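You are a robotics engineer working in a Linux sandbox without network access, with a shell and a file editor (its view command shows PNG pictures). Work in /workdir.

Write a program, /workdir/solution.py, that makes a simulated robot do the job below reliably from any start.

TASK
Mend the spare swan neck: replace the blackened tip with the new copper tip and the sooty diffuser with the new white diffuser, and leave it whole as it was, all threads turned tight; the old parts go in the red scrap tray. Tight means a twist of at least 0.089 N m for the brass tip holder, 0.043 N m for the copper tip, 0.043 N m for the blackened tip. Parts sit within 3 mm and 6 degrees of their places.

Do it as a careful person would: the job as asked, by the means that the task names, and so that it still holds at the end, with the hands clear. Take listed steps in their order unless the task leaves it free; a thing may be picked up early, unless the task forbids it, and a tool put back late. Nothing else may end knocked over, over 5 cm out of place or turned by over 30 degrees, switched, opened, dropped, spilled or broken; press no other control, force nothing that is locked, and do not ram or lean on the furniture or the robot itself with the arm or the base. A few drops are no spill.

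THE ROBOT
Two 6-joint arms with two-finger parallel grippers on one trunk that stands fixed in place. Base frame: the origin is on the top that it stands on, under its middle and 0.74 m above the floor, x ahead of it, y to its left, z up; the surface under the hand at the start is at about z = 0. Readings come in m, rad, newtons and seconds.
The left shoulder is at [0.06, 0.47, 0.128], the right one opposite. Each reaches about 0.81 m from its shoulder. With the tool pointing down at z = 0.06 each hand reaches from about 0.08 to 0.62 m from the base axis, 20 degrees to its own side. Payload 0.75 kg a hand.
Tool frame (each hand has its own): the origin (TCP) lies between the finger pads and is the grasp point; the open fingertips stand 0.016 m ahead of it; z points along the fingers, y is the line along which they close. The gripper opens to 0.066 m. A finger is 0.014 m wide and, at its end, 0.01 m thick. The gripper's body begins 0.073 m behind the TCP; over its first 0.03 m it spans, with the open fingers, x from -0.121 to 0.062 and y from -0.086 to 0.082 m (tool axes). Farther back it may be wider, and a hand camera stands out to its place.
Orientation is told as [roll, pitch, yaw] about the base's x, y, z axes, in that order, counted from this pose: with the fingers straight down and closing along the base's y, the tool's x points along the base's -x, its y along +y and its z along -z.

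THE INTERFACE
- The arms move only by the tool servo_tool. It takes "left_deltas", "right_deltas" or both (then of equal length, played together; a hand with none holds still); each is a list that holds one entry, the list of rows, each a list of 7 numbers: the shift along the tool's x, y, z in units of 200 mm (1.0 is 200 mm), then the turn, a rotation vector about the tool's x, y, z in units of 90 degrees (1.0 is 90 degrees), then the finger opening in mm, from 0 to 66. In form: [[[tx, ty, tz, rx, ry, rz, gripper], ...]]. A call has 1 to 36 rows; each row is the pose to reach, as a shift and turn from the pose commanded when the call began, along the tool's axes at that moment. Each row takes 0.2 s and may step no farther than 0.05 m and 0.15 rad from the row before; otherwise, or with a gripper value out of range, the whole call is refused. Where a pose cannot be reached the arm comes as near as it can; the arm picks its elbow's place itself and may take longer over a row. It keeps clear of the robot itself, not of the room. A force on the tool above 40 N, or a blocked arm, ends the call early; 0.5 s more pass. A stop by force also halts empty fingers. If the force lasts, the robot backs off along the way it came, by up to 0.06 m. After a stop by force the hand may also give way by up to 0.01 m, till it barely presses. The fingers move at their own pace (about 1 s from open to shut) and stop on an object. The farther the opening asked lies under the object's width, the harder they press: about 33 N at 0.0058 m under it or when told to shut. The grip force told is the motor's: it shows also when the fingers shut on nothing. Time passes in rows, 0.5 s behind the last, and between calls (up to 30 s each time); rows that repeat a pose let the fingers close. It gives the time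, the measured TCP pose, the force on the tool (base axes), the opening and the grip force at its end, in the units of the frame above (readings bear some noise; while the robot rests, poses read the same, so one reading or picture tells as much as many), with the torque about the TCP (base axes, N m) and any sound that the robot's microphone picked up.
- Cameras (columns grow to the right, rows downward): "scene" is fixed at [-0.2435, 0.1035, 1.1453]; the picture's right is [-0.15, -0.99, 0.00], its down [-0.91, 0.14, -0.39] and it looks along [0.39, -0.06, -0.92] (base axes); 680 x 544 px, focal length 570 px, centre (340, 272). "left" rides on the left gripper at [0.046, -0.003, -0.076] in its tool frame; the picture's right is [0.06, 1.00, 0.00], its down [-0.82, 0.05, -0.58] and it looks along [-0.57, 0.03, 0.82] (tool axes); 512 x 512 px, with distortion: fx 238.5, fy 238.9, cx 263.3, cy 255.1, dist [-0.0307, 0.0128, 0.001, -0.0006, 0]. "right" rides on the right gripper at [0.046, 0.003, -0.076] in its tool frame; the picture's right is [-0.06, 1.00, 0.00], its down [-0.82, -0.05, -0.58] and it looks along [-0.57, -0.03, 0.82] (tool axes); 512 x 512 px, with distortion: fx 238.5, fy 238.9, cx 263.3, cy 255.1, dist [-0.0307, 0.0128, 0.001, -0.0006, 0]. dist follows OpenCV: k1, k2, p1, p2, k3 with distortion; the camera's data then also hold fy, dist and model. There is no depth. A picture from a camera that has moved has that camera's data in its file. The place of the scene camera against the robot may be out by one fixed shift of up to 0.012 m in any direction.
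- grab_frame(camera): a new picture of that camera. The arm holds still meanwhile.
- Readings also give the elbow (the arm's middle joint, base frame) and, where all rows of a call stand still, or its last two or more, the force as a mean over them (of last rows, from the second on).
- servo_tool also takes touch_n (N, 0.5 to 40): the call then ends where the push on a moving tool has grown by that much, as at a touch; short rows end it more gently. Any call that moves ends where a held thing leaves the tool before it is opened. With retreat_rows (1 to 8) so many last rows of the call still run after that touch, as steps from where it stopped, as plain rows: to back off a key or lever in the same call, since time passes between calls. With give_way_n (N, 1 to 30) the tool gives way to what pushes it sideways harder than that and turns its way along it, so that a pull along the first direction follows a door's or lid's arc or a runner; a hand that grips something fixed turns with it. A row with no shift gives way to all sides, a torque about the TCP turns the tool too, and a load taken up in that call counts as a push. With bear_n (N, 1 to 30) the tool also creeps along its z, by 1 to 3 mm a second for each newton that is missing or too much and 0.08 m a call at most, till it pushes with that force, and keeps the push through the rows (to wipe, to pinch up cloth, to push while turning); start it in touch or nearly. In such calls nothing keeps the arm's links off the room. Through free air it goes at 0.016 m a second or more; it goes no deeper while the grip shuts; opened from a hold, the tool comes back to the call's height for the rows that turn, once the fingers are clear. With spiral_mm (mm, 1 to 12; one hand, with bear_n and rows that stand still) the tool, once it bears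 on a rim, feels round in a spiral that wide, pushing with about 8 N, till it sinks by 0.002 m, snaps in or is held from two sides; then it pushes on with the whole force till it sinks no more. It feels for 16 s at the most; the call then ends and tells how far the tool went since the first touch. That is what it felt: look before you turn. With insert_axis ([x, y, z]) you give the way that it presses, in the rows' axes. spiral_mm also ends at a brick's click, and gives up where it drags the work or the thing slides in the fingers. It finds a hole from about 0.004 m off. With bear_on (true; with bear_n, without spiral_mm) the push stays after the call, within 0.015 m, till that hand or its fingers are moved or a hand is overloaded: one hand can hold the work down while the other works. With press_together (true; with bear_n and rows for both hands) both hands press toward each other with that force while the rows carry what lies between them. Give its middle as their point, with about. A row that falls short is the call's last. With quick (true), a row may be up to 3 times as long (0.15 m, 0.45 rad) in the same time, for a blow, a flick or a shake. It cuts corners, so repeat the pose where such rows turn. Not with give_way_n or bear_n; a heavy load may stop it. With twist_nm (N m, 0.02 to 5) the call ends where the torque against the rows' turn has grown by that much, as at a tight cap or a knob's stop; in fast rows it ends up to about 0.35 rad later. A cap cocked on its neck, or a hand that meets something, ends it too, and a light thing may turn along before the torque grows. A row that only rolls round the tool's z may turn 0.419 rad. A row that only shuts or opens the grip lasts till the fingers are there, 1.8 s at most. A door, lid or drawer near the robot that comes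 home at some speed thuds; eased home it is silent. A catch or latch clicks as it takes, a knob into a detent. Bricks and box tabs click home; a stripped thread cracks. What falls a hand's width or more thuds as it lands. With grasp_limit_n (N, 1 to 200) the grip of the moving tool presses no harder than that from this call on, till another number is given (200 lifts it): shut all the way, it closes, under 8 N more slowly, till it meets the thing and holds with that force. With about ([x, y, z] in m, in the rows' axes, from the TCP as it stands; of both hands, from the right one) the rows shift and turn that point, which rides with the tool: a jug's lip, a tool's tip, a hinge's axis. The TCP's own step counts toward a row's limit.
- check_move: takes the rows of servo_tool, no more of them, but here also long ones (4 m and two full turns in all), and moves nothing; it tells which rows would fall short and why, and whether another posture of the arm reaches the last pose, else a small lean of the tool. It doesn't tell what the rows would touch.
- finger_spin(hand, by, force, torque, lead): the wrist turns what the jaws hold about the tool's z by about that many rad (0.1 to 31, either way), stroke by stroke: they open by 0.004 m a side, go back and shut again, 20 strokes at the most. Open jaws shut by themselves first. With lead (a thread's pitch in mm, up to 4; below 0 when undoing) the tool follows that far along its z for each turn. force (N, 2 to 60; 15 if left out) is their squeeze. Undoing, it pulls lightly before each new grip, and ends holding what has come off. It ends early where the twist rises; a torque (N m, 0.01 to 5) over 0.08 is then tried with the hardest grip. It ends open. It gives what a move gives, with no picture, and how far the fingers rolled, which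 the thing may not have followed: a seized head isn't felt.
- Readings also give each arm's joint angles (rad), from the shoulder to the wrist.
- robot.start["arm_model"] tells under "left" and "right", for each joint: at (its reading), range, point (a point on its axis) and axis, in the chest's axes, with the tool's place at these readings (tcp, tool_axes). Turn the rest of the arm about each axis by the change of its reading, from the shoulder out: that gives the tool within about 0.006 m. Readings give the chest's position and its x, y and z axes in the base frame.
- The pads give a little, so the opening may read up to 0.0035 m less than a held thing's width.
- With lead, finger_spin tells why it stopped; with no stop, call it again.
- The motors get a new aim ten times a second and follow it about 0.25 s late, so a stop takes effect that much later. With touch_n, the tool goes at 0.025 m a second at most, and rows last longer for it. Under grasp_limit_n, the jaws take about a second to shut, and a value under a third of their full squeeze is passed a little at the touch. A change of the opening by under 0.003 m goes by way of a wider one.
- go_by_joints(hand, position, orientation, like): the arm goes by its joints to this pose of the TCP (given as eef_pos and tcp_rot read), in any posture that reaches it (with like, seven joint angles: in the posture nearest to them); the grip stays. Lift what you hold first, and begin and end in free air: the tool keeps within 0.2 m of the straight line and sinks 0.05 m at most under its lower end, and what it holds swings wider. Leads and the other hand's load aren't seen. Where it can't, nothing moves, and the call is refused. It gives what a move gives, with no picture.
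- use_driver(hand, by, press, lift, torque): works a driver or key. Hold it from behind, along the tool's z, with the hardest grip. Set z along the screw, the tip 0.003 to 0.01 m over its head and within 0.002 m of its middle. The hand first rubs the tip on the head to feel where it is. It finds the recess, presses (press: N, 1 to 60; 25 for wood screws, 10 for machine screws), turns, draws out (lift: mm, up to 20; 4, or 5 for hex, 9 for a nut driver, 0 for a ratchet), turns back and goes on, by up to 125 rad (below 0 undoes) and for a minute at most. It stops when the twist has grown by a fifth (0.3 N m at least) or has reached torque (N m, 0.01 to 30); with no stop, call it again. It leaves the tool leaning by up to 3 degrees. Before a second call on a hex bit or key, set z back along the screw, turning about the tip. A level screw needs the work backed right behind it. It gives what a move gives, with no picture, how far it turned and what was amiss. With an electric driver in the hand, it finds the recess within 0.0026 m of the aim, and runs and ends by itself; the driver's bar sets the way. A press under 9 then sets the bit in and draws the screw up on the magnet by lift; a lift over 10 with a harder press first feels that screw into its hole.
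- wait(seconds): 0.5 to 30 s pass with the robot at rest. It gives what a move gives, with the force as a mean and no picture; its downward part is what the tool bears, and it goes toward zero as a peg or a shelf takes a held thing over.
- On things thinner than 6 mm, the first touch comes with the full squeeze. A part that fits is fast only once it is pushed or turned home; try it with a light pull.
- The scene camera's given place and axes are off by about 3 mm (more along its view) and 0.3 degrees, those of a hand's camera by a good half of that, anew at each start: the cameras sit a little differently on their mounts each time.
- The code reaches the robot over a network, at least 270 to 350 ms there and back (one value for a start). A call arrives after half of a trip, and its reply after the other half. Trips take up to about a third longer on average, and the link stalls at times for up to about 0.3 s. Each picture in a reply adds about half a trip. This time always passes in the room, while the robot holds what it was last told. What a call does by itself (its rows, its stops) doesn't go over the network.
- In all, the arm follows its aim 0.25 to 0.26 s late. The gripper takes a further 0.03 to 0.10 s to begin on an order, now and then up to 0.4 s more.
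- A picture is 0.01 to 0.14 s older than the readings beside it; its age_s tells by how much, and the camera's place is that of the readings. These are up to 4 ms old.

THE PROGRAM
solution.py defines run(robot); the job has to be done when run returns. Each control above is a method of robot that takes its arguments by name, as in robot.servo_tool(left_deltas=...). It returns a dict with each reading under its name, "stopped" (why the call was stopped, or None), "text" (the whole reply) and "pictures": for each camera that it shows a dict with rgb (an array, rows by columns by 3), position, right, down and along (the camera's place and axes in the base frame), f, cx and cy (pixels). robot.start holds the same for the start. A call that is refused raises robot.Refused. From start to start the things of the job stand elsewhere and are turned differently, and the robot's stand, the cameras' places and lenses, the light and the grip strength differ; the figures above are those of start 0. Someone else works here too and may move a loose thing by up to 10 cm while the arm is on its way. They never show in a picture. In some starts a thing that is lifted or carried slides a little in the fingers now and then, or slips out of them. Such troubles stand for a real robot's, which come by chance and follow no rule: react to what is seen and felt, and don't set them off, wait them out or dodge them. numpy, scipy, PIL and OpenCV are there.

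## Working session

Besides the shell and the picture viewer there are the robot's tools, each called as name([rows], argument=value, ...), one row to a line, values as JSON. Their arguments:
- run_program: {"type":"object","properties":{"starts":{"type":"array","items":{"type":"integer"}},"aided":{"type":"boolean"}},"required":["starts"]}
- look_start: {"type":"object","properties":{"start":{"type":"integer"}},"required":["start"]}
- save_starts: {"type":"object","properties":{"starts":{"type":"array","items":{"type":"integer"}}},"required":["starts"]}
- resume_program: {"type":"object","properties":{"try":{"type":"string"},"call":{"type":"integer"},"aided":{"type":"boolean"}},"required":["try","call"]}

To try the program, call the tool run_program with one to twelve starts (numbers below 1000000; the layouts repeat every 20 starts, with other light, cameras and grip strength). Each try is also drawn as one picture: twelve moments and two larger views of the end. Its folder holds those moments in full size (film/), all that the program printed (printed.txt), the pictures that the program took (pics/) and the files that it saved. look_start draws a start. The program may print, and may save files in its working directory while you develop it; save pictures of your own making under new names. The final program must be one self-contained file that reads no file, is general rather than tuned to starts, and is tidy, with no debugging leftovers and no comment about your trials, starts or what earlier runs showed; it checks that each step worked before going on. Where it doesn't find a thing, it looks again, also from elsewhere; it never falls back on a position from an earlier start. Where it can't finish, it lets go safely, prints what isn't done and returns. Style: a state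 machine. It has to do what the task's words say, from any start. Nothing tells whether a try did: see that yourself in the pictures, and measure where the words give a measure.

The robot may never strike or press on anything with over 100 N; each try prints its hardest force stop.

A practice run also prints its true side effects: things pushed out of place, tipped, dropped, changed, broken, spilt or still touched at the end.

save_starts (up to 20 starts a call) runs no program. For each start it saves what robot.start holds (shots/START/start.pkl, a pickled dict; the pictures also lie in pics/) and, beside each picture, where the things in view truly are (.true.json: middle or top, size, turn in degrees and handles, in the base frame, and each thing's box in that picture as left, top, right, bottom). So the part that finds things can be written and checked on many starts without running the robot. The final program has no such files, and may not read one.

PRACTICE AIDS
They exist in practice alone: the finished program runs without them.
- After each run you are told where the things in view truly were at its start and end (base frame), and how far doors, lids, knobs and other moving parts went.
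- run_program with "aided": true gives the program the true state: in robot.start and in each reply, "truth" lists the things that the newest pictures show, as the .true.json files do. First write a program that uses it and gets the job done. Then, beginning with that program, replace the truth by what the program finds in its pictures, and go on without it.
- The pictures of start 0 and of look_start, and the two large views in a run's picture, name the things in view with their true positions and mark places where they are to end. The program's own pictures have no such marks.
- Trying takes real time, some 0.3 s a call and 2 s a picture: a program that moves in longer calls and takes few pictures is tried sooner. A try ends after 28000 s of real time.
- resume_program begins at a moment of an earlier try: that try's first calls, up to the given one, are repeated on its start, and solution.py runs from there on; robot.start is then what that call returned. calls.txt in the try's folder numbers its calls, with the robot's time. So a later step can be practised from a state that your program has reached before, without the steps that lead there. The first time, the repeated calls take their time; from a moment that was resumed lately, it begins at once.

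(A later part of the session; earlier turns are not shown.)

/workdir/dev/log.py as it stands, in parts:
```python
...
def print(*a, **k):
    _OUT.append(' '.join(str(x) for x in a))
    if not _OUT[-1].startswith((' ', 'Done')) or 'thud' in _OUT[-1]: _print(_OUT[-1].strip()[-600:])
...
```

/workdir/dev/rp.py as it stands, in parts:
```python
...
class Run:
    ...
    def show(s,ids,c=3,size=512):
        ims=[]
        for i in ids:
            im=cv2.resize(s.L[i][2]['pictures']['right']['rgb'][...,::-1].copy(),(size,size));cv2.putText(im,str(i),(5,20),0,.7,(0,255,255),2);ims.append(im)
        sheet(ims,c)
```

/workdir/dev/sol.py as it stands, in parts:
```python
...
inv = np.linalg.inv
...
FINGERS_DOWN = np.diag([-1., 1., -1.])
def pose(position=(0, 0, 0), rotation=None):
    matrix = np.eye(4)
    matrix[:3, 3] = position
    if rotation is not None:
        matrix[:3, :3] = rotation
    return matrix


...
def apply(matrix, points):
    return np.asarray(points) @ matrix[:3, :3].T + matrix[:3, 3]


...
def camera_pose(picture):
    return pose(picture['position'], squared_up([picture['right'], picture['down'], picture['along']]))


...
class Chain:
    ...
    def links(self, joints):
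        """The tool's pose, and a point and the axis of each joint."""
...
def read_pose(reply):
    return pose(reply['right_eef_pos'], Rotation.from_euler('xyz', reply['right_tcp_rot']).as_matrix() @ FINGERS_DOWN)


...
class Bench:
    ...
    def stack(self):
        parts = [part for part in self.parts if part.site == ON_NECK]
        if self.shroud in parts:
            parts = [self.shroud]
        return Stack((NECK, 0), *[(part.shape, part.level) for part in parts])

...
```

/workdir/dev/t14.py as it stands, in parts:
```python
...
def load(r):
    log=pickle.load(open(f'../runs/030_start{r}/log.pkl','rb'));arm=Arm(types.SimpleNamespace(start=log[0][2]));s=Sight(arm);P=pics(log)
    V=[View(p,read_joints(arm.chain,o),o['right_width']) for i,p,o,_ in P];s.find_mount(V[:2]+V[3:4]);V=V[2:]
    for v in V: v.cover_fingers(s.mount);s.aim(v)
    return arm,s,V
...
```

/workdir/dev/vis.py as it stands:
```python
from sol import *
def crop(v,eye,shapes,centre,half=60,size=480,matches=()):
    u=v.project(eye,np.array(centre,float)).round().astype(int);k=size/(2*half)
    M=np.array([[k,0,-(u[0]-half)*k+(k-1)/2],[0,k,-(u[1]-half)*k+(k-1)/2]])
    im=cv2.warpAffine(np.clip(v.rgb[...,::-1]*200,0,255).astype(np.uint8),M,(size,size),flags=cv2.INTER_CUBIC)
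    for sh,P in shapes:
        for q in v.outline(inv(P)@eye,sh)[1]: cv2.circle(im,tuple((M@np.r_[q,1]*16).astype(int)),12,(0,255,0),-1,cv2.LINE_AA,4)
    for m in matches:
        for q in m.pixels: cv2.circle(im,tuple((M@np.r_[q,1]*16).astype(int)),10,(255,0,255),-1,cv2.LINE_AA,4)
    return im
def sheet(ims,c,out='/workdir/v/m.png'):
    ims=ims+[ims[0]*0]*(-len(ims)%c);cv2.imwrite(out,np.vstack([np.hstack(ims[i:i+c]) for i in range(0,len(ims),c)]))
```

```bash
cd /workdir/dev; cat > t53.py <<'E'
from rp import *
for run in ('042_start4','042_start11','042_start13','042_start16','039_start8','039_start3'):
    R=Run(run);a=R.job.arm;best=[]
    for i,(n,kw,o) in enumerate(R.L):
        if 'right_eef_pos' in o and i:
            a.reply=o;T,P,A=a.chain.links(a.joints)
            if 'forearm' in (o['stopped'] or ''): print(run,i,'BLOCK q',a.joints,'wrist',P[3:,:].round(3).tolist(),'tcp',T[:3,3].round(3),o['right_ft_force']);break
            best.append((P[3:,0].max().round(3),i,P[4].round(3).tolist()))
    print('   max free',sorted(best)[-2:])
print(a.chain.points,a.chain.tool)
E
python3 t53.py
```

```text
042_start4 598 BLOCK q [-0.05  0.84  1.11 -0.46  2.01  2.62] wrist [[0.508, -0.493, 0.212], [0.601, -0.498, 0.175], [0.527, -0.536, 0.112]] tcp [ 0.46 -0.57  0.06] [-2.9, 0.1, 0.5]
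   max free [(np.float64(0.601), 596, [0.601, -0.498, 0.174]), (np.float64(0.601), 597, [0.601, -0.498, 0.174])]
042_start11 103 BLOCK q [-0.04  0.76  1.25 -0.38  1.9   2.65] wrist [[0.491, -0.487, 0.218], [0.581, -0.49, 0.176], [0.51, -0.525, 0.107]] tcp [ 0.45 -0.56  0.04] [5.7, 1.1, -1.1]
   max free [(np.float64(0.457), 101, [0.452, -0.554, 0.433]), (np.float64(0.457), 102, [0.452, -0.555, 0.433])]
042_start13 115 BLOCK q [-0.04  0.81  1.17 -0.49  1.99  2.66] wrist [[0.502, -0.488, 0.21], [0.593, -0.492, 0.17], [0.518, -0.534, 0.11]] tcp [ 0.45 -0.57  0.06] [5.6, -0.4, -0.8]
   max free [(np.float64(0.582), 114, [0.582, -0.498, 0.165]), (np.float64(0.596), 103, [0.596, -0.49, 0.176])]
042_start16 203 BLOCK q [-0.04  0.79  1.22 -0.39  1.95  2.68] wrist [[0.496, -0.489, 0.213], [0.587, -0.493, 0.171], [0.512, -0.527, 0.105]] tcp [ 0.44 -0.56  0.05] [4.8, 0.1, -1.7]
   max free [(np.float64(0.58), 108, [0.58, -0.498, 0.167]), (np.float64(0.595), 99, [0.595, -0.49, 0.178])]
   max free [(np.float64(0.3), 543, [0.298, -0.402, 0.479]), (np.float64(0.308), 15, [0.308, -0.158, 0.452])]
   max free [(np.float64(0.477), 96, [0.477, -0.718, 0.168]), (np.float64(0.483), 87, [0.483, -0.735, 0.176])]
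[[ 0.06 -0.47  0.08]
 [ 0.06 -0.47  0.13]
 [ 0.05 -0.48  0.43]
 [ 0.2  -0.37  0.53]
 [ 0.27 -0.32  0.57]
 [ 0.27 -0.32  0.47]] [[-1.    0.   -0.01  0.27]
 [ 0.    1.   -0.   -0.32]
 [ 0.   -0.   -1.    0.37]
 [ 0.    0.    0.    1.  ]]
```

View /workdir/runs/042_start11/film.png

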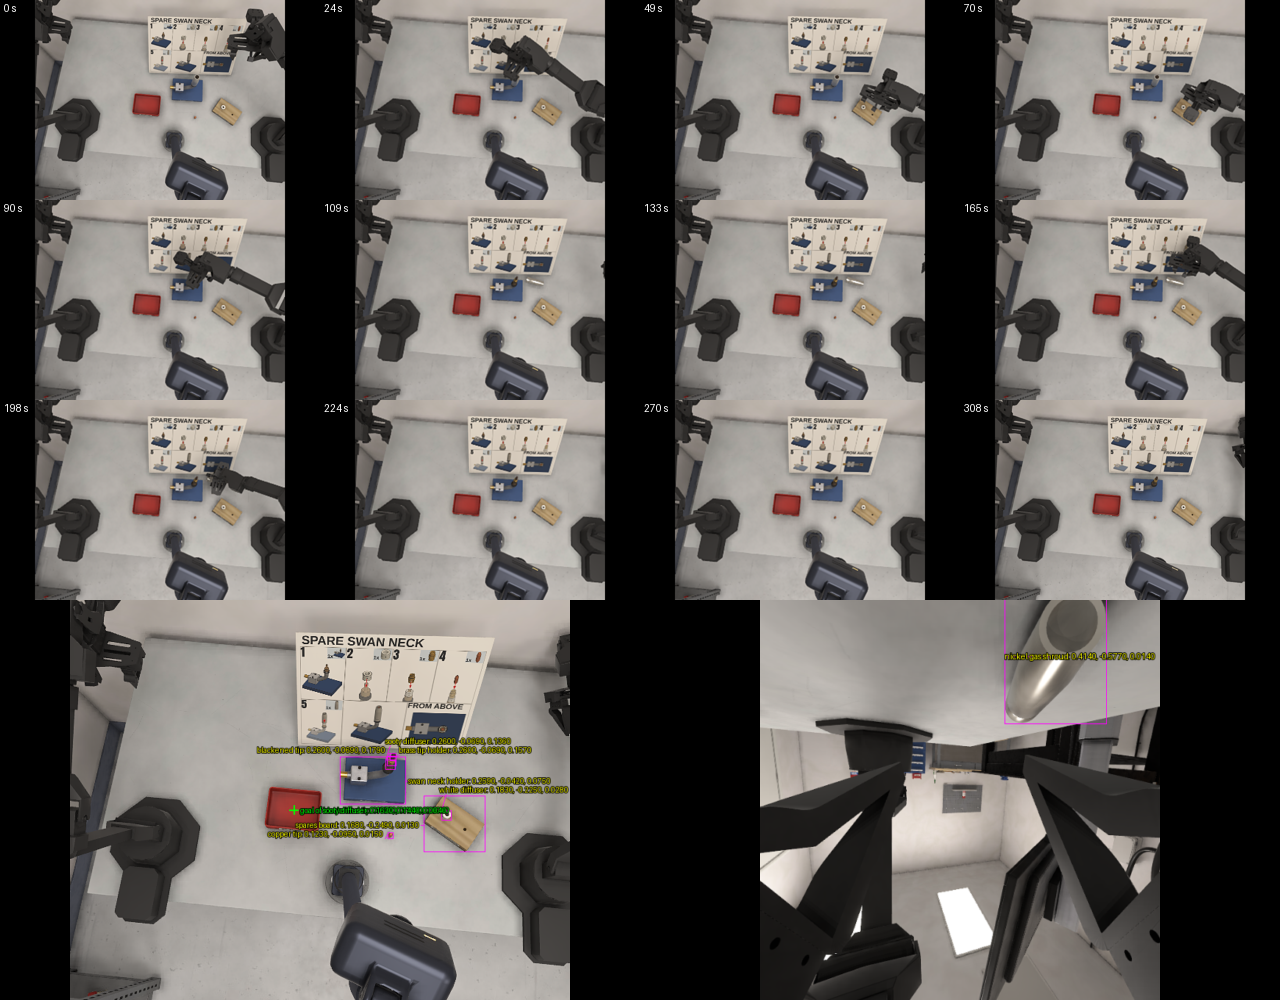

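```bash
cd /workdir; sed -n '/DROP/,$p' runs/042_start2/detail.txt | cut -c1-190 | head -40; sed -n '/DROP/,$p' runs/042_start14/detail.txt | cut -c1-190 | head -12; grep -B3 -A6 'has moved' runs/042_start4/detail.txt | cut -c1-190;grep -B5 -A2 'lift: the' runs/042_start13/detail.txt | cut -c1-190; cd dev; python3 - <<'E'
from rp import *
ims=[]
for run,ns in (('042_start2',(51,53,61)),('042_start14',(52,54)),('042_start6',(46,))):
    R=Run(run)
    for n in ns:
        n=min(R.pics,key=lambda i:abs(i-n));im=R.L[n][2]['pictures']['right']['rgb'][...,::-1].copy();cv2.putText(im,f'{run} {n}',(5,20),0,.7,(0,255,255),2);ims.append(im)
sheet(ims,3)
E
```

```text
DROP [38] shroud at [ 210.5 -211.4  221.4]
      [38] heard: thud
park: the part has slipped out of the fingers
  [41] t=106 -> find  tool [ 270.7 -420.2  288.6] w 0.0389 nicke[ 216 -181   14]/-145/90
    shows_on_neck [46] at [173.6 -77.  106.3] moved [  0.5  -0.8 -18.9] tilt [-0.  0.] share 0.33
    candidates [48] []
    candidates [50] [([192.0, -144.0, 11.0], [0.6, -0.8, 0.0]), ([243.0, -216.0, 11.0], [-0.6, 0.8, 0.0]), ([399.0, -266.0, 11.0], [-1.0, 0.2, -0.0])]
    refine [55] at [ 191.5 -145.9   12.2] moved [-0.1 -1.8  1.7] axis [ 56.6 -82.5  -1.4] share 0.77
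  [55] t=157 -> grip_loose  tool [ 216.3 -179.2  190.8] w 0.0501 nicke[ 216 -181   14]/-145/90
    grip 1 [0.82, 0.22, 2.09, 0.4, 1.04, -1.55] z [-0.36, 0.11, -0.93] room -4.8
    grip_loose [61] at [ 191.4 -145.7   12.2] moved [-0.  -0.  -0.2] tilt [ 32.4 -47.2] share 0.91
grip_loose: the hand does not come to its place
  [70] t=187 -> find  tool [ 235.5 -198.2  150.7] w 0.0553 nicke[ 216 -181   14]/-145/90
    refine [77] at [ 191.  -146.1   12. ] moved [-0.4 -0.4 -0.1] axis [ 56.7 -82.4  -1.1] share 0.90
  [77] t=205 -> grip_loose  tool [ 215.4 -180.8  191.5] w 0.0508 nicke[ 216 -181   14]/-145/90
    grip 1 [0.82, 0.22, 2.09, 0.4, 1.04, -1.55] z [-0.36, 0.11, -0.93] room -4.9
    grip_loose [83] at [ 191.3 -146.2   12. ] moved [-0.   0.2  0.2] tilt [ 32.5 -47.2] share 0.93
grip_loose: the hand does not come to its place
  [92] t=235 -> find  tool [ 237.3 -199.1  150.9] w 0.0547 nicke[ 215 -182   14]/-145/90
    refine [99] at [ 190.5 -146.2   11.5] moved [-0.8 -0.  -0.5] axis [ 56.1 -82.7  -1.3] share 0.89
  [99] t=253 -> grip_loose  tool [ 215.  -182.   189.9] w 0.0498 nicke[ 215 -182   14]/-145/90
grip_loose: the hand cannot get at the shroud
  [102] t=260 -> find  tool [ 215.8 -181.7  211.2] w 0.0617 nicke[ 215 -182   14]/-145/90
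    refine [109] at [ 190.5 -146.5   12.6] moved [-0.1 -0.3  1.1] axis [ 57.1 -82.1  -1. ] share 0.79
  [109] t=277 -> grip_loose  tool [ 214.2 -179.5  192. ] w 0.0499 nicke[ 215 -182   14]/-145/90
    grip 1 [1.02, 0.27, 1.98, 0.11, 1.12, 1.93] z [-0.2, -0.14, -0.97] room -4.7
    grip_loose [115] at [ 190.4 -146.9   12.6] moved [-0.  -0.3  0.3] tilt [ 32.7 -47. ] share 0.69
grip_loose: the hand does not come to its place
  [124] t=310 -> find  tool [ 218.9 -178.2  151.7] w 0.0553 nicke[ 216 -181   14]/-145/90
    refine [131] at [ 190.5 -145.9   11.8] moved [ 0.2  1.  -0.8] axis [ 56.7 -82.4  -1.4] share 0.91
  [131] t=324 -> grip_loose  tool [ 214.2 -182.4  190.3] w 0.0502 nicke[ 216 -181   14]/-145/90
grip_loose: the hand cannot get at the shroud
  [134] t=332 -> find  tool [ 214.4 -182.3  212.2] w 0.0621 nicke[ 216 -181   14]/-145/90
  [134] t=332 -> withdraw  tool [ 214.4 -182.3  212.2] w 0.0621 
Not done: off; on; off; on; off; on
cpu 32 calls 138 pics 31
DROP [39] shroud at [ 228.7 -293.7  220.2]
      [39] heard: thud
park: the part has slipped out of the fingers
  [42] t=103 -> find  tool [ 269.9 -419.3  286.9] w 0.0391 nicke[ 251 -141   14]/-49/90
    shows_on_neck [47] at [ 167.1 -106.3  106.6] moved [ -0.2  -0.3 -18.5] tilt [-0.  0.] share 0.37
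    candidates [49] []
    candidates [51] []
    candidates [53] [([216.0, -172.0, 11.0], [0.8, 0.6, 0.0]), ([216.0, -172.0, 11.0], [0.8, 0.6, 0.0]), ([216.0, -172.0, 11.0], [0.8, 0.6, 0.0])]
    refine [58] at [ 216.6 -172.9   11.2] moved [ 0.5 -0.9  0.5] axis [76.6 64.2  0.1] share 0.92
  [58] t=162 -> grip_loose  tool [ 247.9 -145.4  189.1] w 0.0500 nicke[ 251 -141   14]/-49/90
grip_loose: the hand cannot get at the shroud
  [61] t=169 -> find  tool [ 247.6 -145.8  210.7] w 0.0620 nicke[ 251 -141   14]/-49/90
  [588] t=1400 -> grip_loose  tool [ 407.6 -583.7  140.2] w 0.0498 nicke[ 407 -599   14]/114/90
    grip 1 [-0.1, 0.77, 1.39, -0.5, 1.79, 2.68] z [-0.71, -0.34, -0.62] room -1.4
    grip_loose [595] at [ 370.2 -608.2    5. ] moved [-0.   1.6 -3.8] tilt [51.6 24.9] share 0.28
grip_loose: the shroud has moved
recover: the arm was held up (stopped in row 4 (right hand): the arm was blocked (forearm on something outside); the commanded pose is now the measured one)
recover: the arm was held up (stopped in row 3 (right hand): the arm was blocked (forearm on something outside); the commanded pose is now the measured one)
recover: the arm was held up (stopped in row 4 (right hand): the arm was blocked (forearm on something outside); the commanded pose is now the measured one)
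recover: the arm was held up (stopped in row 4 (right hand): the arm was blocked (forearm on something outside); the commanded pose is now the measured one)
recover: the arm was held up (stopped in row 4 (right hand): the arm was blocked (forearm on something outside); the commanded pose is now the measured one)
recover: the arm was held up (stopped in row 4 (right hand): the arm was blocked (forearm on something outside); the commanded pose is now the measured one)
    refine [97] at [ 371.1 -599.5   14.9] moved [ 0.5  0.7 -1.4] axis [90.3 43.   2. ] share 0.86
  [97] t=250 -> grip_loose  tool [ 408.3 -582.6  139.8] w 0.0504 nicke[ 406 -595   14]/114/90
    grip 1 [-0.08, 0.75, 1.42, -0.5, 1.78, 2.72] z [-0.71, -0.34, -0.62] room 6.5
    grip_loose [104] at [ 366.7 -600.6   14.8] moved [-0.   0.9 -4.5] tilt [51.7 24.6] share 0.70
  [110] t=280 -> lift  tool [ 410.5 -579.9   20.5] w 0.0263 nicke[ 406 -594   14]/114/90
lift: the part has slipped out of the fingers
recover: the arm was held up (stopped in row 9 (right hand): the arm was blocked (forearm on something outside); the commanded pose is now the measured one)
recover: the arm was held up (stopped in row 5 (right hand): the arm was blocked (forearm on something outside); the commanded pose is now the measured one)
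```

View /workdir/v/m.png

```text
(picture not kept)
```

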